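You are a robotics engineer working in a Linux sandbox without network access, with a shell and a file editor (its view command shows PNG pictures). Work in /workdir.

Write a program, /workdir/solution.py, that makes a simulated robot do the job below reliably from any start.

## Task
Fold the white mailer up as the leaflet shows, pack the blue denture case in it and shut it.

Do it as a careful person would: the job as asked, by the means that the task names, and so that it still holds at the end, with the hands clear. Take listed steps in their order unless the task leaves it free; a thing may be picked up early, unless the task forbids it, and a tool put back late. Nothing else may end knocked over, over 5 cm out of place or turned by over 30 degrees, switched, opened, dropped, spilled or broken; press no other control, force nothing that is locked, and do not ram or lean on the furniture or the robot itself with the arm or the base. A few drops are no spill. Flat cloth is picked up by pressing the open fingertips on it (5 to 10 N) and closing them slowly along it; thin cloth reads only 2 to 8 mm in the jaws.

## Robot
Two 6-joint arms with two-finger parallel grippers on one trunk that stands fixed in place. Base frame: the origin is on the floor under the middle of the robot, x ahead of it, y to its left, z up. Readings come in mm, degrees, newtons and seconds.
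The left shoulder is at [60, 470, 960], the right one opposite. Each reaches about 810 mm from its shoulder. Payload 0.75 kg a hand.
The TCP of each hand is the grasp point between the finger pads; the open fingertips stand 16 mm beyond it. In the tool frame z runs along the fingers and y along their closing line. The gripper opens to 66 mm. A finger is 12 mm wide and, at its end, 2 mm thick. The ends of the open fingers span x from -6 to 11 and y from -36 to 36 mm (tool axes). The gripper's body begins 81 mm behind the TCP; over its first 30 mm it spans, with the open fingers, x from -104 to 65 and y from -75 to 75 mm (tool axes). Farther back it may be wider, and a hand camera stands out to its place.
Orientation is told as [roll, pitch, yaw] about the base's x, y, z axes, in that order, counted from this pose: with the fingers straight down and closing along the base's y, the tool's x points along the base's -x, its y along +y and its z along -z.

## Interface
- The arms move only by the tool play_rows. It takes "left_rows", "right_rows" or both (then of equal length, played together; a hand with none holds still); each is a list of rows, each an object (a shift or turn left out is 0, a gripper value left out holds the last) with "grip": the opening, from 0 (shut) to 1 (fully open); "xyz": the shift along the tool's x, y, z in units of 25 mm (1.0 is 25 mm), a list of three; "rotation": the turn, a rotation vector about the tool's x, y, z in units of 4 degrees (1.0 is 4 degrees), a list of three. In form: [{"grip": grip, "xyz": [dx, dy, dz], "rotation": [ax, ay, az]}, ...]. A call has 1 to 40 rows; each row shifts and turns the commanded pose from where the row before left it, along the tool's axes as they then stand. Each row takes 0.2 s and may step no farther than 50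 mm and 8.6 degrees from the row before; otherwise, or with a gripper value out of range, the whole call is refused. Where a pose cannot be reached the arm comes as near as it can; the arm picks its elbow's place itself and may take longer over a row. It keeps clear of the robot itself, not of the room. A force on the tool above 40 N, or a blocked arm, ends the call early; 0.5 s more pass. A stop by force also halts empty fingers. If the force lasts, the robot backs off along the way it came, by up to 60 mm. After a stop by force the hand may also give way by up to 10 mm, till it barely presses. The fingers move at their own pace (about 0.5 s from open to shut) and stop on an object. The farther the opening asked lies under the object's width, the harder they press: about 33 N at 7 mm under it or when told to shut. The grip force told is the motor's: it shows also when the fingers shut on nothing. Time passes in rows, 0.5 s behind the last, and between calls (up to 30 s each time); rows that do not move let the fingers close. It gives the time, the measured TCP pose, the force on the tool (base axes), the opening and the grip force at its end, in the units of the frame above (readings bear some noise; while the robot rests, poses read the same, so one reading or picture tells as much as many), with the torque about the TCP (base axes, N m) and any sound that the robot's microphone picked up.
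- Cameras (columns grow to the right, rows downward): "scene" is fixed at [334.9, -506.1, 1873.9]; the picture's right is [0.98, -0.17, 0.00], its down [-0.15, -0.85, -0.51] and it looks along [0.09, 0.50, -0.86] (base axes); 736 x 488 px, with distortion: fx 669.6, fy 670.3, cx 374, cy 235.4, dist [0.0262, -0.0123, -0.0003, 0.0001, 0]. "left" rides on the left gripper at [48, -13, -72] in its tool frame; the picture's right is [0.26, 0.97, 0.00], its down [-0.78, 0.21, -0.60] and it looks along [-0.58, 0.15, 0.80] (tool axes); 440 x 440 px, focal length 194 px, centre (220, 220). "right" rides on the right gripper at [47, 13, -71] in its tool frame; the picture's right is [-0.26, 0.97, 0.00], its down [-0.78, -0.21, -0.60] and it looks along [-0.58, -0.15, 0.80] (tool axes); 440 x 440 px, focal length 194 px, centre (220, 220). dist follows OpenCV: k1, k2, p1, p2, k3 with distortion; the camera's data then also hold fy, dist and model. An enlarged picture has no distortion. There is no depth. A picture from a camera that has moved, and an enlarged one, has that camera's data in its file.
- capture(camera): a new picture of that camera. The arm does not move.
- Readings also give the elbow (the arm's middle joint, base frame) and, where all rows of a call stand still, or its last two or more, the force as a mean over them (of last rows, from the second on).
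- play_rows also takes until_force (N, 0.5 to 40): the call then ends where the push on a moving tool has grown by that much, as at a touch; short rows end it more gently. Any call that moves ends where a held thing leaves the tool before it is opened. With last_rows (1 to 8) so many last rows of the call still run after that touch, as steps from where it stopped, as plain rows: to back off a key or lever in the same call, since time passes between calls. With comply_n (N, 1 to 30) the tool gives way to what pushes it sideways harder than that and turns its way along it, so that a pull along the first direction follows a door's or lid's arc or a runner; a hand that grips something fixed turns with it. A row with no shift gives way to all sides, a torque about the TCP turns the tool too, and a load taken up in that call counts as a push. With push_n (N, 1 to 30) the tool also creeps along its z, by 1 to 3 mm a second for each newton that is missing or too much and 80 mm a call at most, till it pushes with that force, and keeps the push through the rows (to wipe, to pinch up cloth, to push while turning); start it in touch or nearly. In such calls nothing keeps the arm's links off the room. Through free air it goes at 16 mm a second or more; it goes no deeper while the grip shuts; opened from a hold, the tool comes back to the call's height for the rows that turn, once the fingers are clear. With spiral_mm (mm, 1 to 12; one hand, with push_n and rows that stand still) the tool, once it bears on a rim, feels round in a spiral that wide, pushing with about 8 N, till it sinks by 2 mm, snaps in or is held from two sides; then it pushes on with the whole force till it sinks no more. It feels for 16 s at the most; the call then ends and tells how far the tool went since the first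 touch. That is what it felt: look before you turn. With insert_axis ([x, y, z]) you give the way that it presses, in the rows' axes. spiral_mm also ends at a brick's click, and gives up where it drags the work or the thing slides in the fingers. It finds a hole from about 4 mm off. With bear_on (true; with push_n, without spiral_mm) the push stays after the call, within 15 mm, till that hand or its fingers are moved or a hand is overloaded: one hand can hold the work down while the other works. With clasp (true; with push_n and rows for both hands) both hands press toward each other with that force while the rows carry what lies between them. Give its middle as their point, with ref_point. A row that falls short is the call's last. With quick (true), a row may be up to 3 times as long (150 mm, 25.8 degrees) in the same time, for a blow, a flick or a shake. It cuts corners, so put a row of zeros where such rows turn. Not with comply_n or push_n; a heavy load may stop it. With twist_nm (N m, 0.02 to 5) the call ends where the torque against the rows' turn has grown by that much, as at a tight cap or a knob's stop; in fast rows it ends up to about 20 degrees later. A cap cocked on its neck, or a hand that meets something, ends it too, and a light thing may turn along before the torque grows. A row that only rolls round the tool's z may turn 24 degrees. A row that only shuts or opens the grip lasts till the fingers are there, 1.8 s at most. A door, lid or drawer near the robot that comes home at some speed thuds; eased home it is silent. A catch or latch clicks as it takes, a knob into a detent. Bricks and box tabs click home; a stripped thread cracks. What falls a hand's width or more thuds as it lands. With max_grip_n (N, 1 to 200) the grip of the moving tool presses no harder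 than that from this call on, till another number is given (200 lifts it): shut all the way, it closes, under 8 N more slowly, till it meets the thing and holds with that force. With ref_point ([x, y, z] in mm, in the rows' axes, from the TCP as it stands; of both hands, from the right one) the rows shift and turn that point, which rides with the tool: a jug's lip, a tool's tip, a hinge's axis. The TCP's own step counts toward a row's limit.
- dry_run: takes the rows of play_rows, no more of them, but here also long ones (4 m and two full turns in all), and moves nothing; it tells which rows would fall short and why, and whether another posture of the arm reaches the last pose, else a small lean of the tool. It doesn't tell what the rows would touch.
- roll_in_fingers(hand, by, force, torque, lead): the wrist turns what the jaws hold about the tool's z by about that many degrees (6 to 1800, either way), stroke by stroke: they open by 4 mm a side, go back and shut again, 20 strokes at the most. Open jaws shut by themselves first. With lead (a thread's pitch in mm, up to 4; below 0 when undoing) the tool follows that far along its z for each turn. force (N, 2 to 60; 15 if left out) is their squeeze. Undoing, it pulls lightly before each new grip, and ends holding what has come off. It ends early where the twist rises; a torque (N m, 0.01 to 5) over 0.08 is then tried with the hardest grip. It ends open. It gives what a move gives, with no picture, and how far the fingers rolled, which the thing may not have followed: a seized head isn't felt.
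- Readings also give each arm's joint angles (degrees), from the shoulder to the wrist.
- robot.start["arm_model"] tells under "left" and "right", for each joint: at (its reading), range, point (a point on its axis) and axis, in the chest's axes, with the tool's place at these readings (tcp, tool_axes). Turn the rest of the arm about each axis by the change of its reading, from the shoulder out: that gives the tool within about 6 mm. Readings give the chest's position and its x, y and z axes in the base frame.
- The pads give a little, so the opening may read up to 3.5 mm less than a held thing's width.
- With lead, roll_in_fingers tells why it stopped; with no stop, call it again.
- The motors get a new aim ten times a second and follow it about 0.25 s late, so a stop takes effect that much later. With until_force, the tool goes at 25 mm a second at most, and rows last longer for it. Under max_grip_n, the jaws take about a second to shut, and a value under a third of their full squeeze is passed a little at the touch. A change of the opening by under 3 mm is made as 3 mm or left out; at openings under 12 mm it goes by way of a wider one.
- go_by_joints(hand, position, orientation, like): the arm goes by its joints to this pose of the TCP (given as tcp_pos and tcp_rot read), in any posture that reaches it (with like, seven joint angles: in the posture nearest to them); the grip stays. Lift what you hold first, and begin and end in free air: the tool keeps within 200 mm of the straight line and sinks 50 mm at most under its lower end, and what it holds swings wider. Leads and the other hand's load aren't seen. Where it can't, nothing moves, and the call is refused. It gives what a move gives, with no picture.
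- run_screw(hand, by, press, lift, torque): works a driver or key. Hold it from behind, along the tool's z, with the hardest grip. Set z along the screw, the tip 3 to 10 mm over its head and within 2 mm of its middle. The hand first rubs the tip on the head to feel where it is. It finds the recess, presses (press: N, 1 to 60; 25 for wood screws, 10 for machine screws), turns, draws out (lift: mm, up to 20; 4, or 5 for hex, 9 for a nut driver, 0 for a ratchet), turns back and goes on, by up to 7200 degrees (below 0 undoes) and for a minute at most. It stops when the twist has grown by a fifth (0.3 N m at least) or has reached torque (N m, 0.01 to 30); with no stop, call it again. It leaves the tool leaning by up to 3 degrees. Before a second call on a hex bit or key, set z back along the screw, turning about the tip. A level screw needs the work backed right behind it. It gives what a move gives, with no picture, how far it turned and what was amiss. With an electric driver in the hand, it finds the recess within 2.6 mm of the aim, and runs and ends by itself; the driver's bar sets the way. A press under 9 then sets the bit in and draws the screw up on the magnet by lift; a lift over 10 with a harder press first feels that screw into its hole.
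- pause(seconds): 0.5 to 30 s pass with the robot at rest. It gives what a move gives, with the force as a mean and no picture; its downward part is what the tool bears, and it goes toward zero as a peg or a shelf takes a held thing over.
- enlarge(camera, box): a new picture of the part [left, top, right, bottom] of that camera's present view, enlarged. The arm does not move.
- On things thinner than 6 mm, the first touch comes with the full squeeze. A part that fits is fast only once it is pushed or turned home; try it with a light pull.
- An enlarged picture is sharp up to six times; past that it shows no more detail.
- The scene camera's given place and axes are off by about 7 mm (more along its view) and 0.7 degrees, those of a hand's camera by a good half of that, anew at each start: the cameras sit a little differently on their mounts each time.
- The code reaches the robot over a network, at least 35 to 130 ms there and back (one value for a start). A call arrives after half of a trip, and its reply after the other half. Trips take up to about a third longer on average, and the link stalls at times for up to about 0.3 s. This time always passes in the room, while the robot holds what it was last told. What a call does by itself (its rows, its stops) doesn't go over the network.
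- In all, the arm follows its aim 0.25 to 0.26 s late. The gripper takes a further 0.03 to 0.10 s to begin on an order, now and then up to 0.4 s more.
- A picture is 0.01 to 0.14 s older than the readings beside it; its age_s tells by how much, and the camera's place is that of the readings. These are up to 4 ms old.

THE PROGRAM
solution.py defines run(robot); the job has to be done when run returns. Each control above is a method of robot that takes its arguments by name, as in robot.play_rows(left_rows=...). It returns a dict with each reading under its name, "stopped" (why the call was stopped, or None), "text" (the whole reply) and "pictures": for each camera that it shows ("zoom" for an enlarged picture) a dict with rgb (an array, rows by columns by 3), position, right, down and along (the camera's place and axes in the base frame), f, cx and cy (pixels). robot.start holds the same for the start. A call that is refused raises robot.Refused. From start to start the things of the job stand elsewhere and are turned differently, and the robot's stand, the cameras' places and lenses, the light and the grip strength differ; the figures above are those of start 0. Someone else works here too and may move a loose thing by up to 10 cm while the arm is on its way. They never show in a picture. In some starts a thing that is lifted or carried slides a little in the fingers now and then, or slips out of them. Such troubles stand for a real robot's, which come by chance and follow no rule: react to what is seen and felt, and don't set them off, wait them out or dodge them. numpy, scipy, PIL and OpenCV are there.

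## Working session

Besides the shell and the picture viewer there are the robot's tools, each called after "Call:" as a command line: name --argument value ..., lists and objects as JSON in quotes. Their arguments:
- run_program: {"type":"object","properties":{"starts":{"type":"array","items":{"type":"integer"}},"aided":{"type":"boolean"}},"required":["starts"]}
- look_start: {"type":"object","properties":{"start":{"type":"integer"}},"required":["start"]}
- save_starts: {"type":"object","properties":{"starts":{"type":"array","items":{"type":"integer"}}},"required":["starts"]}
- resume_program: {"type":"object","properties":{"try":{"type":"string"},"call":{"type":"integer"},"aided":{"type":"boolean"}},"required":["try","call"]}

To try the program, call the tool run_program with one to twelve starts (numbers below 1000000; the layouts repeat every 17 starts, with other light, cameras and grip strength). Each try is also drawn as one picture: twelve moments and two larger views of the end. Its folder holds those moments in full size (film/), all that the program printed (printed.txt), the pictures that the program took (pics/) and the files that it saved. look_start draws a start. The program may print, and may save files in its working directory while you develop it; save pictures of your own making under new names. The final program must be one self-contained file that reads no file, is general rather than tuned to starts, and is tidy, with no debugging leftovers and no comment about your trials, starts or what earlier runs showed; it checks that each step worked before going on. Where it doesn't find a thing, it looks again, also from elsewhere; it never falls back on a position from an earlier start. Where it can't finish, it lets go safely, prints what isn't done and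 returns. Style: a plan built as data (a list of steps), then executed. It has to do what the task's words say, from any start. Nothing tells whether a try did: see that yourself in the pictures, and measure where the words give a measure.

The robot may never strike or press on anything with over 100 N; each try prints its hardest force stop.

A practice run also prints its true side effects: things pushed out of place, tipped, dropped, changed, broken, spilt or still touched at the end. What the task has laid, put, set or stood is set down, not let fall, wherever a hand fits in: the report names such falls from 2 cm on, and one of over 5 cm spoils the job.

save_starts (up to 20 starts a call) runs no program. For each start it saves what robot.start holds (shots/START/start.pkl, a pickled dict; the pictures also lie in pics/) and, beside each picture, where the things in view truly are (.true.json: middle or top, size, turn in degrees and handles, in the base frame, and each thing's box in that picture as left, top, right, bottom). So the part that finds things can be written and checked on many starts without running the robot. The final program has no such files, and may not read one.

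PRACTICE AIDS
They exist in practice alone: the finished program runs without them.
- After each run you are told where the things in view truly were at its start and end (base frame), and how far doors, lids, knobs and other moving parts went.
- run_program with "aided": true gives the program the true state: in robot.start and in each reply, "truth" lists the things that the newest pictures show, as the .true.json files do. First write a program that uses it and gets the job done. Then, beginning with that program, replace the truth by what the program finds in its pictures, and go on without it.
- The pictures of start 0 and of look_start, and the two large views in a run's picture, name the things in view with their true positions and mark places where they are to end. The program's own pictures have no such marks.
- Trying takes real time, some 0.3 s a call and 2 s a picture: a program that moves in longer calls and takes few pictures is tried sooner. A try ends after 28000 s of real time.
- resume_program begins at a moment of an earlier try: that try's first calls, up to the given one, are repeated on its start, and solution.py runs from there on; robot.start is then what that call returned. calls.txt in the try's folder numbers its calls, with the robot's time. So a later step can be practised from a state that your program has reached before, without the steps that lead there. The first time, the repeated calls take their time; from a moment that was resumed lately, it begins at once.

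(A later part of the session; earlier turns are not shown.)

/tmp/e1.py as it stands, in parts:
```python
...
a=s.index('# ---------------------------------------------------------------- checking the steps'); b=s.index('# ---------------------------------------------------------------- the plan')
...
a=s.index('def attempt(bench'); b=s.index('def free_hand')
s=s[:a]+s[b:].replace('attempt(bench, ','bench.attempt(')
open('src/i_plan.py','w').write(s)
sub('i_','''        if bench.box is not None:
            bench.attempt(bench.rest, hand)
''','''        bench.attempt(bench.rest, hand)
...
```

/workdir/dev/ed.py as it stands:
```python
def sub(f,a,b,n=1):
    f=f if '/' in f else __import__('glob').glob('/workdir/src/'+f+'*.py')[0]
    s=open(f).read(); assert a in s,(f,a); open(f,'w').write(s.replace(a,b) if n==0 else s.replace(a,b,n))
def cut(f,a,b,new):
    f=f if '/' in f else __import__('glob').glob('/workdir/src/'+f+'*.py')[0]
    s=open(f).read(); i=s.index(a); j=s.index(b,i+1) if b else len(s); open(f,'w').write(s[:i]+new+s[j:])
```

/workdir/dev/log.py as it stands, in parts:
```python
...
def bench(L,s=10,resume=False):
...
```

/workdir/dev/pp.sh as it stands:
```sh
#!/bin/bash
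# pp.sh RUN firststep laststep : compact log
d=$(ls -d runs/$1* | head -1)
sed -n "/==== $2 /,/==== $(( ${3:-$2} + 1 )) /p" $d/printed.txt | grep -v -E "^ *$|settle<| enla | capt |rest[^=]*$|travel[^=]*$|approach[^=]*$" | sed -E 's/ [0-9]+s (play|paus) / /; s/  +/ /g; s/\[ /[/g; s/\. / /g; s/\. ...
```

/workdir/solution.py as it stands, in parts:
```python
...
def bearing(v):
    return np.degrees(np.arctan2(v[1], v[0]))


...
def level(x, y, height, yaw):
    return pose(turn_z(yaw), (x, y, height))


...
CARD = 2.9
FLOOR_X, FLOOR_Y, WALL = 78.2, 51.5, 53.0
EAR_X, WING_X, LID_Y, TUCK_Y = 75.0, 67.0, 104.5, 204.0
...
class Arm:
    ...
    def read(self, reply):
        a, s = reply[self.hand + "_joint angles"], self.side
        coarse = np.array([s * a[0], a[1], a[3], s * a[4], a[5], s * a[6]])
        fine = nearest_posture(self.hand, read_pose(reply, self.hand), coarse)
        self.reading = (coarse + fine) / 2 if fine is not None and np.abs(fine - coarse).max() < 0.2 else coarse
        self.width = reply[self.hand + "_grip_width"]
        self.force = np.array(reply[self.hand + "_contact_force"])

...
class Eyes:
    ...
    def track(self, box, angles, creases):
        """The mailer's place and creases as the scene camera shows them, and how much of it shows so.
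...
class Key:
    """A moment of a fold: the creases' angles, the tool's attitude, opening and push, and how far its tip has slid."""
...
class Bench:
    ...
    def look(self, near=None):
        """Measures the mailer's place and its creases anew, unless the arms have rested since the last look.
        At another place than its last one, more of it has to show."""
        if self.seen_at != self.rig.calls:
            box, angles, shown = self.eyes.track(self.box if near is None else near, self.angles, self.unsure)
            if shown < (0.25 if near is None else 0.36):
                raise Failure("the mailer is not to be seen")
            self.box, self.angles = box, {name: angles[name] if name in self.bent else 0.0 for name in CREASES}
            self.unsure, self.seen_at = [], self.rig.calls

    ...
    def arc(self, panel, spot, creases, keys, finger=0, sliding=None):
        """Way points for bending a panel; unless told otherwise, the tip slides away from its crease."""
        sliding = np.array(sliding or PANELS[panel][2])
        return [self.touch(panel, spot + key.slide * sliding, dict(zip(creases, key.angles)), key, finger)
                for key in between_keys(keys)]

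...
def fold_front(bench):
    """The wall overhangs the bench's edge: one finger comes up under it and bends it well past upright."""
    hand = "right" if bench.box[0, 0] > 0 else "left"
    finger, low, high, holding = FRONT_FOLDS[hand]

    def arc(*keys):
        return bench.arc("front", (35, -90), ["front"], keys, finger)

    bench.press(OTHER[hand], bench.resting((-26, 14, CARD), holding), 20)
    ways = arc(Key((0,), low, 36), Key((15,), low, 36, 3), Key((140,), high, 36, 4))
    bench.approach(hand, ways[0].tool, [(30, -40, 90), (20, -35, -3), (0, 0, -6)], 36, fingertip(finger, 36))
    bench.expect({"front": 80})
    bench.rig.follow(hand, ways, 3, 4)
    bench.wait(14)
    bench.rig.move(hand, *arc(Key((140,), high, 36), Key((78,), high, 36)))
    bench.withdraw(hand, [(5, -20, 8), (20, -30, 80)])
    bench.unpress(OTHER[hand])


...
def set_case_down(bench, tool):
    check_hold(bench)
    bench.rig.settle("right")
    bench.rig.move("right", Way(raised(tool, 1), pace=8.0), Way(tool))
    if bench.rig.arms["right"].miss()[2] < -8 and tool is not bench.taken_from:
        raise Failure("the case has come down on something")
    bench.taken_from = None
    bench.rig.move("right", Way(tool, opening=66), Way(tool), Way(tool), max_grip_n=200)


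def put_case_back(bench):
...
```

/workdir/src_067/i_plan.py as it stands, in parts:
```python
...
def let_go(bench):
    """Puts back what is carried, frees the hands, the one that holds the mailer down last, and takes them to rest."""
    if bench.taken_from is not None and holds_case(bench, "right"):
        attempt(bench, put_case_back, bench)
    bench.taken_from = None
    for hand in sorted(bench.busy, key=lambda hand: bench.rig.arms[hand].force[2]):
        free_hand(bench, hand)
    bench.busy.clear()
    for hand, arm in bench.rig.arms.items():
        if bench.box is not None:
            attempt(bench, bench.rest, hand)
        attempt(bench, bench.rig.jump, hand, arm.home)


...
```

```bash
cd /workdir && dev/pp.sh 069_start54 6 6 | cut -c1-170 | head -70
```

```text
==== 6 fold the front wall up at call 145
 track err [0.2 -0.1] -0.0 {} q0.55 0.7
 case err [1.9 -0.5] 0
 -- act 6 fold the front wall up
 track err [0.2 -0.1] -0.0 {} q0.54 0.6
[153] press<fold_front l:e[-1.7 1.3 0.5] F[-2 -1 27] M=(376,69,741,-43,0)
[157] follow<fold_front l:e[-1.6 1.4 0.7] F[-3 -1 26] r:e[-0.5 3.1 -1.4] F[-1 3 -8] w37 front=15
[158] follow<fold_front l:e[-1.6 1.4 0.7] F[-2 1 24] r:e[2.1 -0.2 -1.8] F[-1 -2 -7] w37 front=38
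[159] follow<fold_front l:e[-0.7 2.9 0.8] F[-3 0 24] r:e[5.3 -2.2 -5.9] F[2 -10 -0] w37 front=54 M=(379,70,741,-41,0)
 !!! injected ['follow<fold_front', 0]
fold the front wall up: injected
[160] attempt<free_hand l:e[-0.7 3 0.8] F[-3 1 23] r:e[-0.1 -1.8 -4.1] F[0 -5 2] w36 front=47
 track err [-0 -0.2] -0.3 {'front': 0} q0.51 1.3
[162] withdraw<attempt l:e[-0.6 3 0.7] F[-3 1 25] r:e[2.9 2.8 -1 ] F[0 3 -2] w36 front=24
 track err [-0 -0.4] -0.3 {} q0.54 0.6
[164] withdraw<attempt l:e[-0.6 3 0.7] F[-4 1 24] 
[165] attempt<free_hand l:e[1.3 -0.4 0.9] F[-0 -0 -2] M=(379,70,742,-41,0)
 track err [0.5 -0.6] -0.2 {} q0.54 0.6
[167] withdraw<attempt l:e[2.3 -0.9 0.8] F[3 -0 -3] 
 track err [0.5 -0.5] -0.2 {} q0.54 0.6
[169] withdraw<attempt 
[171] 304s go_b jump<attempt 
[173] 308s go_b jump<attempt 
 track err [0.5 -0.5] -0.2 {} q0.55 0.6
 case err [1.9 -0.5] 0
 -- act 4 slide the mailer to the bench's edge
 track err [0.5 -0.5] -0.2 {} q0.55 0.6
[182] press<slide_blank l:e[-1.8 -1.3 1.1] F[-5 -0 8] 
[187] press<slide_blank l:e[-1.5 -1.3 1.4] F[-3 -1 9] r:e[1.7 -0.6 0 ] F[-1 -5 8] M=(379,69,742,-41,0)
 track err [-0.1 0.1] -0.3 {} q0.54 0.6
[189] slide_blank l:e[-2.7 -0.7 1.8] F[-7 1 10] r:e[3.5 -0.7 0.4] F[2 6 3] M=(370,68,742,-44,0)
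[190] slide_blank l:e[-1.9 -1.4 1.6] F[-9 2 11] r:e[2.7 -1.4 0.9] F[2 3 4] 
[191] withdraw<unpress l:e[0.7 -1 1.6] F[5 2 -2] r:e[2.6 -2 0.6] F[2 3 2] 
[192] rest<withdraw r:e[1.6 -2.2 0.5] F[2 2 3] M=(369,69,742,-44,0)
[193] withdraw<unpress r:e[2.2 3.1 1.1] F[-0 5 -1] 
 track err [0 0.3] -0.7 {} q0.55 0.6
 case err [1.8 -0.5] 0
 -- act 6 fold the front wall up
 track err [0 0.2] -0.7 {} q0.55 0.6
[203] press<fold_front l:e[-1.3 3.5 1.4] F[-3 -0 29] M=(370,68,741,-44,0)
[205] approach<fold_front l:e[-0.9 10.4 2.5] F[1 0 1] r:e[22.7 -30.4 -13.6] F[0 5 -4] w36 front=16 M=(380,78,742,-40,0) >> ['stopped in row 6 (left hand): the force on th
fold the front wall up: an arm was stopped on its way
[206] attempt<free_hand l:e[-0.6 10.2 2.7] F[1 0 1] r:e[-1.5 1.9 5.1] F[2 1 -3] w36 
 track err [0.1 -0.6] -0.0 {} q0.54 0.6
[208] withdraw<attempt l:e[0.2 10.2 2.7] F[1 1 1] r:e[-1.5 6.5 15.3] F[1 3 -3] w36 
 track err [0 -0.6] -0.0 {} q0.54 0.6
[210] withdraw<attempt l:e[0.1 10.1 2.6] F[-1 0 1] 
[211] attempt<free_hand l:e[2.9 -0.2 6.2] F[4 -1 -2] 
 track err [0 -0.6] -0.0 {} q0.54 0.6
[213] withdraw<attempt l:e[3.2 -3.8 6.7] F[3 -0 -3] 
 track err [0 -0.6] -0.1 {} q0.54 0.7
[215] withdraw<attempt 
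[217] 364s go_b jump<attempt 
[219] 369s go_b jump<attempt 
 track err [0 -0.6] -0.0 {} q0.55 0.7
 case err [1.8 -0.5] 0
 -- act 4 slide the mailer to the bench's edge
 track err [0 -0.6] -0.0 {} q0.55 0.7
[228] press<slide_blank l:e[-1.2 -1.5 1.7] F[-6 -2 12] M=(380,77,742,-40,0)
[233] press<slide_blank l:e[-1.2 -1.2 1.5] F[-5 -0 11] r:e[-0.5 -0.3 0.4] F[0 -4 9] 
 track err [0.1 0.1] -0.2 {} q0.53 0.7
[235] slide_blank l:e[-1.8 -0.2 2.1] F[-5 3 8] r:e[2 0.7 0.6] F[1 7 5] M=(372,69,742,-44,0)
[236] slide_blank l:e[-0.2 -1.2 1.7] F[-9 1 14] r:e[1.1 -0.7 0.8] F[2 5 4] M=(371,68,742,-44,0)
[237] withdraw<unpress l:e[1.6 -2.4 2.6] F[4 2 -2] r:e[1.2 -1 0.6] F[2 5 4] M=(372,69,742,-45,0)
[238] rest<withdraw r:e[1.2 -1.1 0.6] F[2 4 4] M=(371,69,742,-45,0)
[239] withdraw<unpress r:e[-0.6 2.3 -0.4] F[1 7 -1] M=(371,68,742,-45,0)
 track err [0 0.5] -0.0 {} q0.55 0.7
 case err [1.8 -0.5] 0
 -- act 6 fold the front wall up
 track err [-0 0.4] -0.0 {} q0.55 0.6
```

```bash
cd /workdir && dev/pp.sh 069_start51 12 12 | cut -c1-190 | head -40; echo ======; dev/pp.sh 069_start54 12 12 r | cut -c1-190 | head -90
```

```text
==== 12 roll the left wall over its ears at call 584
 -- act 12 roll the left wall over its ears
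 track err [0.2 0 ] -0.8 {} q0.52 0.7
[589] grip<fold_side r:e[-0.4 1.4 0.6] F[3 -3 1] w26 
[590] grip<fold_side r:e[-2.9 3.1 1.9] F[1 -0 1] w2 back=64 ro=0 M=(395,55,742,-79,1)
[591] fold_side r:e[-2.7 -0.7 1 ] F[3 -4 2] w2 front=88 M=(392,54,742,-79,0)
[592] bear<roll_side r:e[-2.2 -0.3 1 ] F[-0 -3 11] w2 M=(392,54,742,-78,0)
[596] nudge_back<roll_side l:e[0.4 1.5 -0.8] F[2 5 -3] r:e[-2.1 -0.7 0.6] F[0 -4 12] w2 back=89
[597] withdraw<nudge_back l:e[0 3.1 -1.8] F[3 4 -2] r:e[-2.3 -0.4 0.9] F[0 -3 11] w2 back=82
[598] bear<roll_side r:e[-2.8 1 1.2] F[2 -2 2] w2 front=89 ro=1 M=(393,55,743,-79,1)
[599] carry<get_under_side r:e[-3.5 0.7 0.7] F[-1 -0 2] w2 back=81 front=91 ri=2 rt=3 ro=8 rbe=90 M=(396,53,771,-80,15)
[600] travel<get_under_side r:e[-3.6 0.2 -0.2] F[-1 1 1] w2 front=92
[601] get_under_side<roll_side l:e[-0.4 -1.3 -0.1] F[-2 -2 1] r:e[-3.3 -0.2 -0.6] F[-2 1 1] w2 M=(396,52,771,-80,15)
[603] carry<get_under_side l:e[-0.2 0.1 -0.9] F[-1 -1 1] r:e[-0.8 3.4 2.6] F[4 -4 2] w2 lo=15 lt=8 li=7 front=88 ri=1 rt=1 ro=1 M=(398,52,743,-80,1)
 !!! injected ['carry<get_under_side', 0]
roll the left wall over its ears: injected
[604] attempt<free_hand l:e[-0.1 -0.1 -0.6] F[-2 -2 2] r:e[-1.1 3.2 1.8] F[4 -3 3] w2 
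 track err [-5.7 -18.7] 7.1 {'front': 23, 'back': 14, 'lid': 103, 'lo': -16} q-0.02 9.2
[608] withdraw<attempt l:e[0.9 1.8 -0.8] F[2 3 -2] r:e[-2.1 3.1 1.7] F[2 -2 2] w2 lo=2 lt=0 li=0 back=80 M=(397,54,743,-80,1)
[609] withdraw<attempt r:e[-2.5 3.2 1.9] F[2 -1 2] w2 
[610] attempt<free_hand r:e[-1.9 1.9 0.5] F[1 -3 1] w16 front=81 M=(398,56,741,-80,0)
 track err [-35 -54.7] 8.6 {'back': -1} q-0.00 9.7
[614] withdraw<attempt r:e[-4 1.1 -0.4] F[-4 4 -2] w16 M=(399,56,741,-80,0)
[615] withdraw<attempt 
[617] 1074s go_b jump<attempt 
[619] 1079s go_b jump<attempt 
 track err [-34.6 -44.1] 13.8 {'front': 56, 'back': 32} q0.03 9.7
 track err [-17.7 -23.7] -0.0 {'back': 7} q0.19 10.7
 track err [-17.5 -23.6] 0.5 {'back': 8} q0.18 9.7
[630] lookouts<locate_mailer 
 track err [-18.1 -23.5] -0.5 {'back': 7} q0.19 10.0
 track err [-16.9 -23 ] -179.9 {'back': -31} q0.11 9.9
[639] lookouts<locate_mailer 
 track err [-16.5 -23 ] -179.9 {'back': -34} q0.12 9.5
 track err [-16.7 -22.6] -179.9 {'back': -33} q0.13 9.6
[648] lookouts<locate_mailer 
 track err [-17.4 -23.7] 0.5 {'back': 6} q0.18 9.8
 track err [-11.1 -23.7] 0.0 {'back': 7} q0.17 9.6
[657] lookouts<locate_mailer 
 track err [-17.6 -23.2] 0.2 {'back': 9} q0.19 9.2
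======
==== 12 roll the left wall over its ears at call 565
 -- act 12 roll the left wall over its ears
 track err [0.1 -0.6] -0.2 {} q0.51 0.7
[570] grip<fold_side 
[571] grip<fold_side M=(392,68,742,-78,0)
[572] fold_side back=65 lid=0 front=88 M=(391,69,742,-78,1)
[573] bear<roll_side M=(391,68,742,-78,0)
[574] travel<approach M=(391,68,742,-77,0)
[577] nudge_back<roll_side l:e[-0.9 0.3 -0.6] F[2 5 -2] back=91
[578] withdraw<nudge_back l:e[0.1 3.3 -1.1] F[2 5 -2] back=82
[579] bear<roll_side ro=1 M=(391,70,743,-78,1)
[580] carry<get_under_side back=81 ro=8 front=91 rt=3 ri=2 M=(398,66,771,-79,15)
[581] travel<get_under_side M=(397,66,771,-79,15)
[582] get_under_side<roll_side l:e[-1.3 -1.3 -0.6] F[-2 -2 1] ri=3 M=(396,66,772,-79,15)
[585] carry<get_under_side l:e[0.2 -0.3 -0.2] F[1 2 -3] lo=14 lt=8 li=7 ro=1 front=89 rt=1 ri=1 M=(394,65,743,-79,1)
 !!! injected ['carry<get_under_side', 0]
roll the left wall over its ears: injected
[586] attempt<free_hand l:e[-0.7 -0.1 -0.7] F[0 3 -3] front=88 M=(395,65,743,-79,1)
 track err [1.9 -2.2] 0.1 {'back': 10, 'lo': -12} q0.29 9.1
[590] withdraw<attempt l:e[0.9 -0.3 0.3] F[1 2 -3] lo=-2 lt=0 li=0 M=(395,66,743,-78,1)
 track err [1.9 -1.5] -0.1 {} q0.27 6.4
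[594] withdraw<attempt 
[595] attempt<free_hand back=80 front=83 M=(394,68,741,-78,0)
 track err [2.3 -1.2] 0.3 {'back': 11} q0.24 6.1
[599] withdraw<attempt 
[600] withdraw<attempt lo=0
[602] 1018s go_b jump<attempt 
[604] 1023s go_b jump<attempt 
 track err [2.5 -0.8] -0.5 {'back': 12} q0.25 6.3
 -- act 9 set the mailer between the hands
 track err [2.9 -1.1] 0.3 {'back': 13} q0.26 6.2
[615] grip<carry_to 
[616] grip<carry_to M=(398,69,742,-79,0)
 track err [1.8 0 ] -0.1 {'back': 13} q0.24 6.0
set the mailer between the hands: the mailer is not to be seen
[620] attempt<free_hand M=(398,70,742,-79,0)
 track err [2.6 -0.1] -0.1 {'back': 13} q0.25 6.2
[624] withdraw<attempt 
[625] withdraw<attempt 
[627] 1063s go_b jump<attempt 
[629] 1067s go_b jump<attempt 
 track err [2.9 -1 ] -0.6 {'back': 13} q0.24 6.3
 track err [9.5 -1.8] -0.6 {} q0.37 2.9
 -- act 9 set the mailer between the hands
 track err [9.6 -1.9] -0.7 {} q0.36 6.8
[643] grip<carry_to 
[644] grip<carry_to back=79 M=(399,70,742,-79,0)
 track err [8.9 -2.2] -0.5 {} q0.38 2.8
[646] carry<carry_to front=87 M=(402,77,742,-80,0)
[647] ungrip<carry_to back=78 front=81 M=(401,77,741,-80,0)
[648] withdraw<ungrip front=79 M=(399,76,741,-80,0)
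 track err [0.8 0.1] -0.6 {} q0.51 0.7
 -- act 12 roll the left wall over its ears
 track err [0.7 0 ] -0.6 {} q0.50 0.7
[655] grip<fold_side 
[656] grip<fold_side front=78 M=(402,78,742,-80,1)
[657] fold_side front=88 M=(401,76,742,-80,0)
[658] bear<roll_side back=77 front=89 M=(399,76,742,-80,0)
[659] travel<approach M=(400,76,742,-80,0)
[660] approach<nudge_back l:e[0.4 -1 0.9] F[-3 -6 2] M=(400,77,742,-80,0)
[663] nudge_back<roll_side l:e[-0.1 -1.8 0.3] F[2 5 -2] back=92 M=(400,77,742,-79,0)
[664] withdraw<nudge_back l:e[-0.2 -0.6 1.1] F[2 5 -2] back=82
[665] bear<roll_side M=(402,77,743,-80,1)
[666] carry<get_under_side back=81 ro=8 front=93 rt=3 ri=2 M=(407,72,769,-81,14)
[667] travel<get_under_side M=(406,73,770,-81,15)
[668] get_under_side<roll_side l:e[-0.4 -2.2 0.4] F[-2 -3 1] M=(406,72,769,-81,15)
[670] carry<get_under_side l:e[-0.2 1 -1 ] F[-1 -3 -1] lo=15 lt=8 li=7 ro=1 front=88 rt=1 ri=1 M=(405,75,743,-82,1)
[671] bear<get_under_side l:e[-0.8 1.2 -1.2] F[-3 -2 1] front=87 M=(405,73,742,-81,0)
 track err [0 0.2] -0.3 {'back': 0} q0.47 1.8
[673] follow<roll_side l:e[-1 2.9 -1.4] F[-3 0 -2] lo=29 lt=10 li=9
[674] follow<roll_side l:e[-0 0 -0.1] F[-1 1 -1] lo=56 lt=9 li=8 front=88 M=(405,73,742,-81,1)
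[675] follow<roll_side l:e[0 -0.2 0.5] F[-3 -3 1] lo=83 lt=6 li=5 front=87 M=(405,74,742,-81,0)
[676] follow<roll_side l:e[0.4 2.1 1.3] F[-1 2 -0] lbe=91 lo=91 lt=19 li=11 M=(405,74,741,-81,0)
[677] follow<roll_side l:e[3.9 0.8 4.3] F[1 1 5] w39 lt=41 li=12 lfe=94 M=(405,73,741,-81,0)
[678] follow<roll_side l:e[-2.5 -0.2 -2.6] F[-3 -1 3] w66 lbe=89 lo=81 lt=84 li=11 lfe=93
[679] follow<roll_side l:e[1.9 0 2.3] F[-2 -3 8] w66 lbe=102 back=82 lo=87 li=14 front=86 M=(405,74,741,-81,0)
[680] follow<roll_side l:e[0.7 2 2.4] F[-3 -2 8] w66 lbe=108 back=83 lo=91 lt=65 li=53 lfe=101
[681] follow<roll_side l:e[-4.6 1.5 -3.2] F[-1 -1 3] w63 lbe=89 lo=88 lt=87 li=58 lfe=91
[682] follow<roll_side l:e[-0.7 -0.1 0.2] F[-1 -1 3] w38 lo=89 lt=88 li=74 lfe=90 M=(405,74,741,-80,0)
[683] follow<roll_side l:e[0.6 0 -0.7] F[-1 -1 4] w35 lt=87 li=77 lfe=89
[684] follow<roll_side l:e[1.8 0.1 -0.9] F[-0 1 2] w35 li=75
[685] pinch_side<roll_side l:e[-0.3 0.9 -1.6] F[3 1 0] w9 lbe=90 lo=90 lt=70 li=110 lfe=90 M=(406,73,742,-80,0)
 !!! injected ['pinch_side', 0]
roll the left wall over its ears: injected
[686] attempt<free_hand l:e[2.5 1.1 -0.4] F[-2 -1 2] w23 lbe=89 lo=89 li=98 lfe=89 M=(405,73,742,-80,0)
 track err [0.1 0.2] -0.6 {'back': 0, 'lo': -5, 'li': -26} q0.36 4.1
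[688] withdraw<attempt l:e[4.5 0.6 0.8] F[5 2 -2] w23 lo=86 lt=62 li=78 M=(405,74,742,-80,0)
 track err [0.3 -0.4] -0.1 {} q0.40 0.8
[690] withdraw<attempt lbe=88 back=82 lo=51 lt=49 li=59
[691] attempt<free_hand front=83 M=(405,74,741,-80,0)
```

```bash
cd /workdir && cat > /tmp/e2.py <<'E'
exec(open('dev/ed.py').read())
sub('g_','''            box, angles, shown = self.eyes.track(self.box if near is None else near, self.angles, self.unsure)
''','''            guess = self.box if near is None else near
            guess = level(*guess[:2, 3], self.eyes.lies[-1][2, 3], bearing(guess[:, 0]))
            box, angles, shown = self.eyes.track(guess, self.angles, self.unsure)
''')
sub('h_','''    ways = arc(Key((0,), low, 36), Key((15,), low, 36, 3), Key((140,), high, 36, 4))
''','''    first = max(0.0, bench.angles["front"] - 3)
    ways = arc(Key((first,), low, 36), Key((first + 15,), low, 36, 3), Key((140,), high, 36, 4))
''')
sub('i_','''    bench.taken_from = None
    for hand in sorted(''','''    bench.taken_from = None
    if bench.box is not None:
        bench.box = level(*bench.box[:2, 3], bench.eyes.lies[-1][2, 3], bearing(bench.box[:, 0]))
    for hand in sorted(''')
E
python3 /tmp/e2.py && git -C . status >/dev/null 2>&1; python3 - <<'E'
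exec(open('/workdir/dev/ed.py').read())
sub('i_','''    if bench.box is not None:
        bench.box = level(*bench.box[:2, 3], bench.eyes.lies[-1][2, 3], bearing(bench.box[:, 0]))
''','')
E
cat src/[a-y]*.py > solution.py && python3 -c "import ast;ast.parse(open('solution.py').read());print('ok')"; dev/pp.sh 069_start54 12 12 r | cut -c1-170 | sed -n 91,150p
```

```text
ok
 track err [0.2 -0.7] 0.1 {'lo': 32, 'lt': 11, 'li': 13} q0.37 2.9
[693] withdraw<attempt 
 track err [0.3 -0.7] 0.1 {'lo': 32, 'lt': 11, 'li': 13} q0.36 2.8
[695] withdraw<attempt 
[697] 1185s go_b jump<attempt 
[699] 1190s go_b jump<attempt 
 track err [0.4 -0.6] -0.0 {'lo': 31, 'lt': 11, 'li': 13} q0.40 0.7
 -- act 12 roll the left wall over its ears
 track err [0.5 -0.6] -0.0 {'lo': 31, 'lt': 11, 'li': 13} q0.36 2.9
[705] grip<fold_side 
[706] grip<fold_side M=(405,74,742,-80,0)
[707] fold_side back=81 front=88 M=(404,75,742,-79,0)
[708] bear<roll_side 
 track err [0.4 -1 ] -0.4 {'lo': 31, 'lt': 11, 'li': 14} q0.34 6.5
[713] approach<roll_side l:e[2.2 0.6 7.4] F[-8 -6 14] w66 lbe=98 lo=52 lt=79 li=37 M=(406,73,741,-80,0)
[717] follow<roll_side l:e[-8.9 1 -14.5] F[-4 0 4] w66 lbe=100 lo=12 lt=128 li=29 lfe=104 M=(409,70,742,-80,0)
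[718] follow<roll_side l:e[-3.1 -2.4 -10.9] F[-3 -1 3] w47 lbe=99 back=81 lo=9 lt=125 li=42 lfe=101
[719] follow<roll_side l:e[-2.6 -2.6 -9.3] F[-2 -1 6] w40 lbe=92 lo=1 lt=128 li=54 lfe=94 M=(409,70,741,-80,0)
[720] follow<roll_side l:e[-2.2 -2.6 -4.7] F[-4 -4 13] w36 lbe=89 lo=0 lt=130 li=53
[721] follow<roll_side l:e[-1.8 -2.5 -4.6] F[-5 -5 12] w36 
[722] pinch_side<roll_side l:e[4.3 -0.6 -4.2] F[7 2 4] w3 lbe=88 back=80 lo=3 lt=117 li=66 lfe=89
[723] pinch_side<roll_side l:e[3.5 -1.3 -4.5] F[3 2 17] w3 lo=0 lt=116 li=68 lfe=88 front=88
[724] pinch_side<roll_side l:e[2.6 -2.1 -5.1] F[-4 -0 27] w2 lfe=87
[725] pinch_side<roll_side l:e[2.2 -2.5 -5.5] F[-5 -1 27] w2 
[726] pinch_side<roll_side l:e[2.3 -2.7 -6 ] F[-5 -2 27] w2 lfe=88
[727] pinch_side<roll_side l:e[2.1 -2.5 -6.2] F[-6 -2 27] w2 
[728] pinch_side<roll_side l:e[4.6 -1.3 -6.7] F[7 1 4] w29 lt=115 lfe=89 front=86 M=(409,71,741,-80,0)
[729] withdraw<pinch_side l:e[-10.5 -1.7 -17.4] F[-1 -0 -2] w30 lbe=90 lo=9 lt=116 li=65 lfe=90 M=(409,71,742,-80,0)
 track err [0.7 -0.7] 0.3 {'back': 0, 'lo': 38, 'lt': -71} q0.44 1.8
[732] ungrip<fold_side lfe=91 front=85 M=(409,71,741,-80,0)
[733] withdraw<ungrip 
 track err [0.7 -0.5] 0.1 {'lo': 38, 'lt': -71} q0.48 0.7
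 -- act 9 set the mailer between the hands
 track err [0.7 -0.5] 0.2 {'lo': 37, 'lt': -71} q0.42 0.7
[740] grip<carry_to 
[741] grip<carry_to lbe=91 li=64 front=84 M=(410,71,742,-80,0)
 track err [0.5 0 ] 0.2 {'lo': 37, 'lt': -70} q0.45 0.6
[743] carry<carry_to back=79 lfe=92 M=(396,64,742,-80,0)
[744] ungrip<carry_to lbe=92 M=(396,64,741,-80,0)
[745] withdraw<ungrip 
 track err [-0.3 -0.2] 0.0 {'lo': 37, 'lt': -70} q0.48 0.7
 -- act 12 roll the left wall over its ears
 track err [-0.2 -0.2] 0.0 {'lo': 37, 'lt': -70} q0.45 0.6
[753] grip<fold_side 
[754] grip<fold_side M=(396,65,742,-80,0)
[755] fold_side front=87 M=(395,67,742,-79,1)
[756] bear<roll_side lo=10 front=88 M=(395,66,741,-79,0)
[757] travel<approach M=(395,65,742,-79,0)
[760] nudge_back<roll_side l:e[0.1 2 0.2] F[3 5 -2] lw=5 back=88 lid=1 lt=118
[761] withdraw<nudge_back l:e[-0.1 1.2 1.1] F[3 5 -3] lw=4 back=85
[762] bear<roll_side M=(396,66,743,-79,1)
[763] bear<roll_side back=84 front=87 M=(396,66,742,-79,0)
 track err [0.2 -0.7] 0.0 {'back': 0, 'lo': 34, 'lt': -71} q0.43 1.5
[765] travel<approach back=82 lfe=93
[769] follow<roll_side l:e[-1.4 -0.1 1.5] F[-1 0 -3] w66 
[770] follow<roll_side l:e[2.8 -1.5 1.8] F[-4 -1 1] w66 
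[771] follow<roll_side l:e[2.5 -1 0.7] F[-2 -1 1] w58 
[772] follow<roll_side l:e[-2.6 -0.5 -0.2] F[-2 -2 0] w45 lbe=93
[773] follow<roll_side l:e[-2.7 0.9 0.7] F[-4 -1 -0] w36 li=63
[774] follow<roll_side l:e[-1.6 0 0.7] F[-3 -1 1] w36 
```

```bash
cd /workdir && grep -n -E "open\(|pickle|truth|FAULT|import " solution.py; awk 'length>135' solution.py | wc -l; wc -l solution.py; cp solution.py final_v1.py; python3 - <<'E'
import ast,re
s=open('solution.py').read(); t=ast.parse(s)
names=[n.name for n in ast.walk(t) if isinstance(n,(ast.FunctionDef,ast.ClassDef))]+[x.id for n in t.body if isinstance(n,ast.Assign) for tg in n.targets for x in ast.walk(tg) if isinstance(x,ast.Name)]
print([n for n in names if len(re.findall(r'\b'+n+r'\b',s))<2])
import builtins,symtable
g=set(names)|{a.asname or a.name for n in t.body if isinstance(n,(ast.Import,ast.ImportFrom)) for a in n.names}|set(dir(builtins))
def walk(st):
    for x in st.get_symbols():
        if x.is_global() and x.is_referenced() and x.get_name() not in g: print('undefined',st.get_name(),x.get_name())
    for c in st.get_children(): walk(c)
walk(symtable.symtable(s,'s','exec'))
import importlib.util as u; sp=u.spec_from_file_location('solution','solution.py'); m=u.module_from_spec(sp); import sys; sys.modules['solution']=m; sp.loader.exec_module(m); print(len(m.PLAN))
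E
rm -rf __pycache__
```

```text
7:from dataclasses import dataclass, field, replace
8:from itertools import islice
10:import cv2
11:import numpy as np
12:from scipy.optimize import least_squares
13:from scipy.spatial.transform import Rotation
0
2498 solution.py
['WALL']
undefined top box
undefined top s
undefined top panel
undefined top outer
undefined top curl
undefined top x
undefined top y
20
```

```bash
cd /workdir && python3 - <<'E'
exec(open('dev/ed.py').read())
sub('b_','FLOOR_X, FLOOR_Y, WALL = 78.2, 51.5, 53.0','FLOOR_X, FLOOR_Y = 78.2, 51.5')
E
cat src/[a-y]*.py > solution.py && cp solution.py final_v1.py && python3 -c "import solution; print(len(solution.PLAN))" && rm -rf __pycache__ && grep -c "WALL" solution.py; md5sum solution.py
```

```text
20
0
205941a54fd306bf0aecd7402ed1ffa0  solution.py
```

Call:
run_program --starts '[1003,1004,1005,1006,1009,1010,1011,1012,1014,1017]'

```text
start 1003: the program ran to its end; ended at 1208 s after 643 calls; force stops 0; side effects: none; picture: runs/070_start1003/film.png
truly, at the start (base frame, mm): white mailer middle [382.0, 44.0, 741.0], turned -44.0 degrees; blue denture case middle [635.0, -128.0, 754.0], turned -31.0 degrees; white mailer inside top [384.0, 47.0, 743.0], turned -44.0 degrees; white mailer left back ear middle [365.0, 166.0, 741.0], turned to 0.0 degrees (shut 90.0, open 0.0); white mailer back wall middle [436.0, 100.0, 741.0], turned to -0.0 degrees (shut 90.0, open 0.0); white mailer left lid wing middle [428.0, 215.0, 741.0], turned to 0.0 degrees (shut 90.0, open 0.0); white mailer left outer wall middle [306.0, 117.0, 741.0], turned to -0.0 degrees (shut 90.0, open 0.0); white mailer lid middle [489.0, 154.0, 741.0], turned to -0.0 degrees (shut 90.0, open 0.0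); white mailer left wall top middle [285.0, 138.0, 741.0], turned to -0.0 degrees (shut 90.0, open 0.0); white mailer left inner wall middle [264.0, 158.0, 741.0], turned to -0.0 degrees (shut 90.0, open 0.0); white mailer tuck flap middle [540.0, 206.0, 741.0], turned to -0.0 degrees (shut 90.0, open 0.0); white mailer left front ear middle [259.0, 57.0, 741.0], turned to -0.0 degrees (shut 90.0, open 0.0); white mailer right back ear middle [505.0, 31.0, 741.0], turned to 0.0 degrees (shut 90.0, open 0.0); white mailer right lid wing middle [552.0, 95.0, 741.0], turned to 0.0 degrees (shut 90.0, open 0.0); white mailer front wall middle [327.0, -12.0, 741.0], turned to 0.0 degrees (shut 90.0, open 0.0); white mailer right outer wall middle [457.0, -30.0, 741.0], turned to -0.0 degrees (shut 90.0, open 0.0)
truly, at the end (base frame, mm): white mailer middle [391.0, 49.0, 741.0], turned -80.0 degrees; blue denture case middle [398.0, 44.0, 757.0], turned 8.0 degrees; white mailer inside top [395.0, 49.0, 743.0], turned -80.0 degrees; white mailer left wall top middle [378.0, 123.0, 794.0], turned to 94.2 degrees (shut 90.0, open 0.0); white mailer left outer wall middle [377.0, 126.0, 768.0], turned to 89.5 degrees (shut 90.0, open 0.0); white mailer left lid wing middle [380.0, 115.0, 773.0], turned to 89.8 degrees (shut 90.0, open 0.0); white mailer left front ear middle [349.0, 117.0, 767.0], turned to 89.4 degrees (shut 90.0, open 0.0); white mailer left inner wall middle [378.0, 119.0, 768.0], turned to 85.0 degrees (shut 90.0, open 0.0); white mailer lid middle [392.0, 49.0, 792.0], turned to 91.4 degrees (shut 90.0, open 0.0); leaflet middle [673.0, 336.0, 873.0], turned -55.0 degrees; white mailer front wall middle [340.0, 39.0, 768.0], turned to 89.3 degrees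 (shut 90.0, open 0.0); white mailer tuck flap middle [343.0, 40.0, 767.0], turned to 88.0 degrees (shut 90.0, open 0.0); white mailer back wall middle [441.0, 58.0, 768.0], turned to 91.1 degrees (shut 90.0, open 0.0)
truly, parts that move: white mailer left back ear turns from 90 (shut) to 0 (open) degrees: 0 at the start, -7.1 to 149.2 on the way, 89.4 at the end; white mailer back wall turns from 90 (shut) to 0 (open) degrees: -0 at the start, -0 to 139.6 on the way, 91.1 at the end; white mailer left lid wing turns from 90 (shut) to 0 (open) degrees: 0 at the start, 0 to 151.4 on the way, 89.8 at the end; white mailer left outer wall turns from 90 (shut) to 0 (open) degrees: -0 at the start, -0 to 90.6 on the way, 89.5 at the end; white mailer lid turns from 90 (shut) to 0 (open) degrees: -0 at the start, -23.3 to 91.5 on the way, 91.4 at the end; white mailer left wall top turns from 90 (shut) to 0 (open) degrees: -0 at the start, -0 to 95.1 on the way, 94.2 at the end; white mailer left inner wall turns from 90 (shut) to 0 (open) degrees: -0 at the start, -0 to 111.1 on the way, 85 at the end; white mailer tuck flap turns from 90 (shut) to 0 (open) degrees: -0 at the start, -0 to 123.3 on the way, 88 at the end
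The mailer is folded, packed and shut.

start 1004: the program ran to its end; ended at 995 s after 535 calls; force stops 0; side effects: none; picture: runs/070_start1004/film.png
truly, at the start (base frame, mm): white mailer middle [362.0, 41.0, 741.0], turned -64.0 degrees; blue denture case middle [624.0, -137.0, 754.0], turned 70.0 degrees; white mailer inside top [365.0, 42.0, 743.0], turned -64.0 degrees; white mailer left front ear middle [250.0, 94.0, 741.0], turned to -0.0 degrees (shut 90.0, open 0.0); white mailer left outer wall middle [315.0, 135.0, 741.0], turned to -0.0 degrees (shut 90.0, open 0.0); white mailer left wall top middle [302.0, 162.0, 741.0], turned to -0.0 degrees (shut 90.0, open 0.0); white mailer front wall middle [292.0, 6.0, 741.0], turned to 0.0 degrees (shut 90.0, open 0.0); white mailer right front ear middle [336.0, -80.0, 741.0], turned to -0.0 degrees (shut 90.0, open 0.0); white mailer left inner wall middle [289.0, 188.0, 741.0], turned to -0.0 degrees (shut 90.0, open 0.0); white mailer right inner wall middle [434.0, -106.0, 741.0], turned to -0.0 degrees (shut 90.0, open 0.0); white mailer right wall top middle [421.0, -80.0, 741.0], turned to -0.0 degrees (shut 90.0, open 0.0); white mailer right outer wall middle [408.0, -54.0, 741.0], turned to -0.0 degrees (shut 90.0, open 0.0); white mailer left back ear middle [387.0, 162.0, 741.0], turned to 0.0 degrees (shut 90.0, open 0.0); white mailer back wall middle [432.0, 75.0, 741.0], turned to -0.0 degrees (shut 90.0, open 0.0); white mailer right back ear middle [473.0, -13.0, 741.0], turned to 0.0 degrees (shut 90.0, open 0.0); white mailer left lid wing middle [463.0, 186.0, 741.0], turned to 0.0 degrees (shut 90.0, open 0.0)
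truly, at the end (base frame, mm): white mailer middle [400.0, 60.0, 741.0], turned -76.0 degrees; blue denture case middle [701.0, -89.0, 754.0], turned 90.0 degrees; white mailer inside top [403.0, 61.0, 743.0], turned -76.0 degrees; white mailer left lid wing middle [437.0, 158.0, 845.0], turned to 2.5 degrees (shut 90.0, open 0.0); white mailer tuck flap middle [449.0, 72.0, 906.0], turned to 65.1 degrees (shut 90.0, open 0.0); white mailer left wall top middle [381.0, 133.0, 794.0], turned to 94.7 degrees (shut 90.0, open 0.0); white mailer left inner wall middle [382.0, 129.0, 768.0], turned to 84.5 degrees (shut 90.0, open 0.0); white mailer lid middle [458.0, 75.0, 844.0], turned to -9.3 degrees (shut 90.0, open 0.0); white mailer back wall middle [450.0, 72.0, 768.0], turned to 89.4 degrees (shut 90.0, open 0.0); white mailer front wall middle [349.0, 47.0, 768.0], turned to 89.5 degrees (shut 90.0, open 0.0)
truly, parts that move: white mailer left front ear turns from 90 (shut) to 0 (open) degrees: -0 at the start, -2.6 to 156 on the way, 89.4 at the end; white mailer left outer wall turns from 90 (shut) to 0 (open) degrees: -0 at the start, -0 to 90.9 on the way, 89.5 at the end; white mailer left wall top turns from 90 (shut) to 0 (open) degrees: -0 at the start, -0 to 95.1 on the way, 94.7 at the end; white mailer front wall turns from 90 (shut) to 0 (open) degrees: 0 at the start, 0 to 135.7 on the way, 89.5 at the end; white mailer right front ear turns from 90 (shut) to 0 (open) degrees: -0 at the start, -2.6 to 155.8 on the way, 89.4 at the end; white mailer left inner wall turns from 90 (shut) to 0 (open) degrees: -0 at the start, -0 to 109.5 on the way, 84.5 at the end; white mailer right inner wall turns from 90 (shut) to 0 (open) degrees: -0 at the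 start, -0 to 109.4 on the way, 84.7 at the end; white mailer right wall top turns from 90 (shut) to 0 (open) degrees: -0 at the start, -0.2 to 98.3 on the way, 94.5 at the end
pack the case: the case has been moved
pack the case: the case cannot be brought within reach
pack the case: the case cannot be brought within reach
pack the case: the case cannot be brought within reach
pack the case: the case cannot be brought within reach
pack the case: the case cannot be brought within reach
pack the case: the case cannot be brought within reach
Stopped (the case cannot be brought within reach). Not done: pack the case; turn the case along the box; fold the left wing; fold the right wing; shut the lid.

start 1005: the program ran to its end; ended at 1235 s after 682 calls; force stops 0; side effects: none; picture: runs/070_start1005/film.png
truly, at the start (base frame, mm): white mailer middle [401.0, 189.0, 741.0], turned -73.0 degrees; blue denture case middle [567.0, 7.0, 754.0], turned 118.0 degrees; white mailer inside top [405.0, 191.0, 743.0], turned -73.0 degrees; white mailer left back ear middle [445.0, 305.0, 741.0], turned to 0.0 degrees (shut 90.0, open 0.0); white mailer left lid wing middle [523.0, 318.0, 741.0], turned to 0.0 degrees (shut 90.0, open 0.0); white mailer left inner wall middle [352.0, 346.0, 741.0], turned to -0.0 degrees (shut 90.0, open 0.0); white mailer left wall top middle [361.0, 318.0, 741.0], turned to -0.0 degrees (shut 90.0, open 0.0); white mailer left outer wall middle [370.0, 290.0, 741.0], turned to -0.0 degrees (shut 90.0, open 0.0); leaflet middle [677.0, 402.0, 873.0], turned -44.0 degrees; white mailer back wall middle [476.0, 213.0, 741.0], turned to -0.0 degrees (shut 90.0, open 0.0); white mailer lid middle [549.0, 236.0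, 741.0], turned to -0.0 degrees (shut 90.0, open 0.0); white mailer left front ear middle [299.0, 259.0, 741.0], turned to -0.0 degrees (shut 90.0, open 0.0); white mailer tuck flap middle [618.0, 257.0, 741.0], turned to -0.0 degrees (shut 90.0, open 0.0); white mailer front wall middle [327.0, 166.0, 741.0], turned to 0.0 degrees (shut 90.0, open 0.0); white mailer right lid wing middle [575.0, 154.0, 741.0], turned to 0.0 degrees (shut 90.0, open 0.0); white mailer right back ear middle [503.0, 120.0, 741.0], turned to 0.0 degrees (shut 90.0, open 0.0)
truly, at the end (base frame, mm): white mailer middle [396.0, 47.0, 741.0], turned -80.0 degrees; blue denture case middle [395.0, 49.0, 757.0], turned -173.0 degrees; white mailer inside top [399.0, 47.0, 743.0], turned -80.0 degrees; white mailer left wall top middle [382.0, 121.0, 794.0], turned to 92.7 degrees (shut 90.0, open 0.0); white mailer left outer wall middle [381.0, 124.0, 768.0], turned to 89.5 degrees (shut 90.0, open 0.0); white mailer left lid wing middle [384.0, 113.0, 773.0], turned to 88.8 degrees (shut 90.0, open 0.0); white mailer left front ear middle [353.0, 115.0, 767.0], turned to 89.4 degrees (shut 90.0, open 0.0); white mailer left inner wall middle [383.0, 117.0, 768.0], turned to 86.5 degrees (shut 90.0, open 0.0); white mailer left back ear middle [410.0, 126.0, 766.0], turned to 89.4 degrees (shut 90.0, open 0.0); white mailer lid middle [396.0, 47.0, 792.0], turned to 91.3 degrees (shut 90.0, open 0.0); leaflet middle [677.0, 402.0, 873.0], turned -44.0 degrees; white mailer front wall middle [345.0, 37.0, 768.0], turned to 89.3 degrees (shut 90.0, open 0.0); white mailer tuck flap middle [347.0, 38.0, 767.0], turned to 88.2 degrees (shut 90.0, open 0.0); white mailer back wall middle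 [446.0, 56.0, 768.0], turned to 91.2 degrees (shut 90.0, open 0.0)
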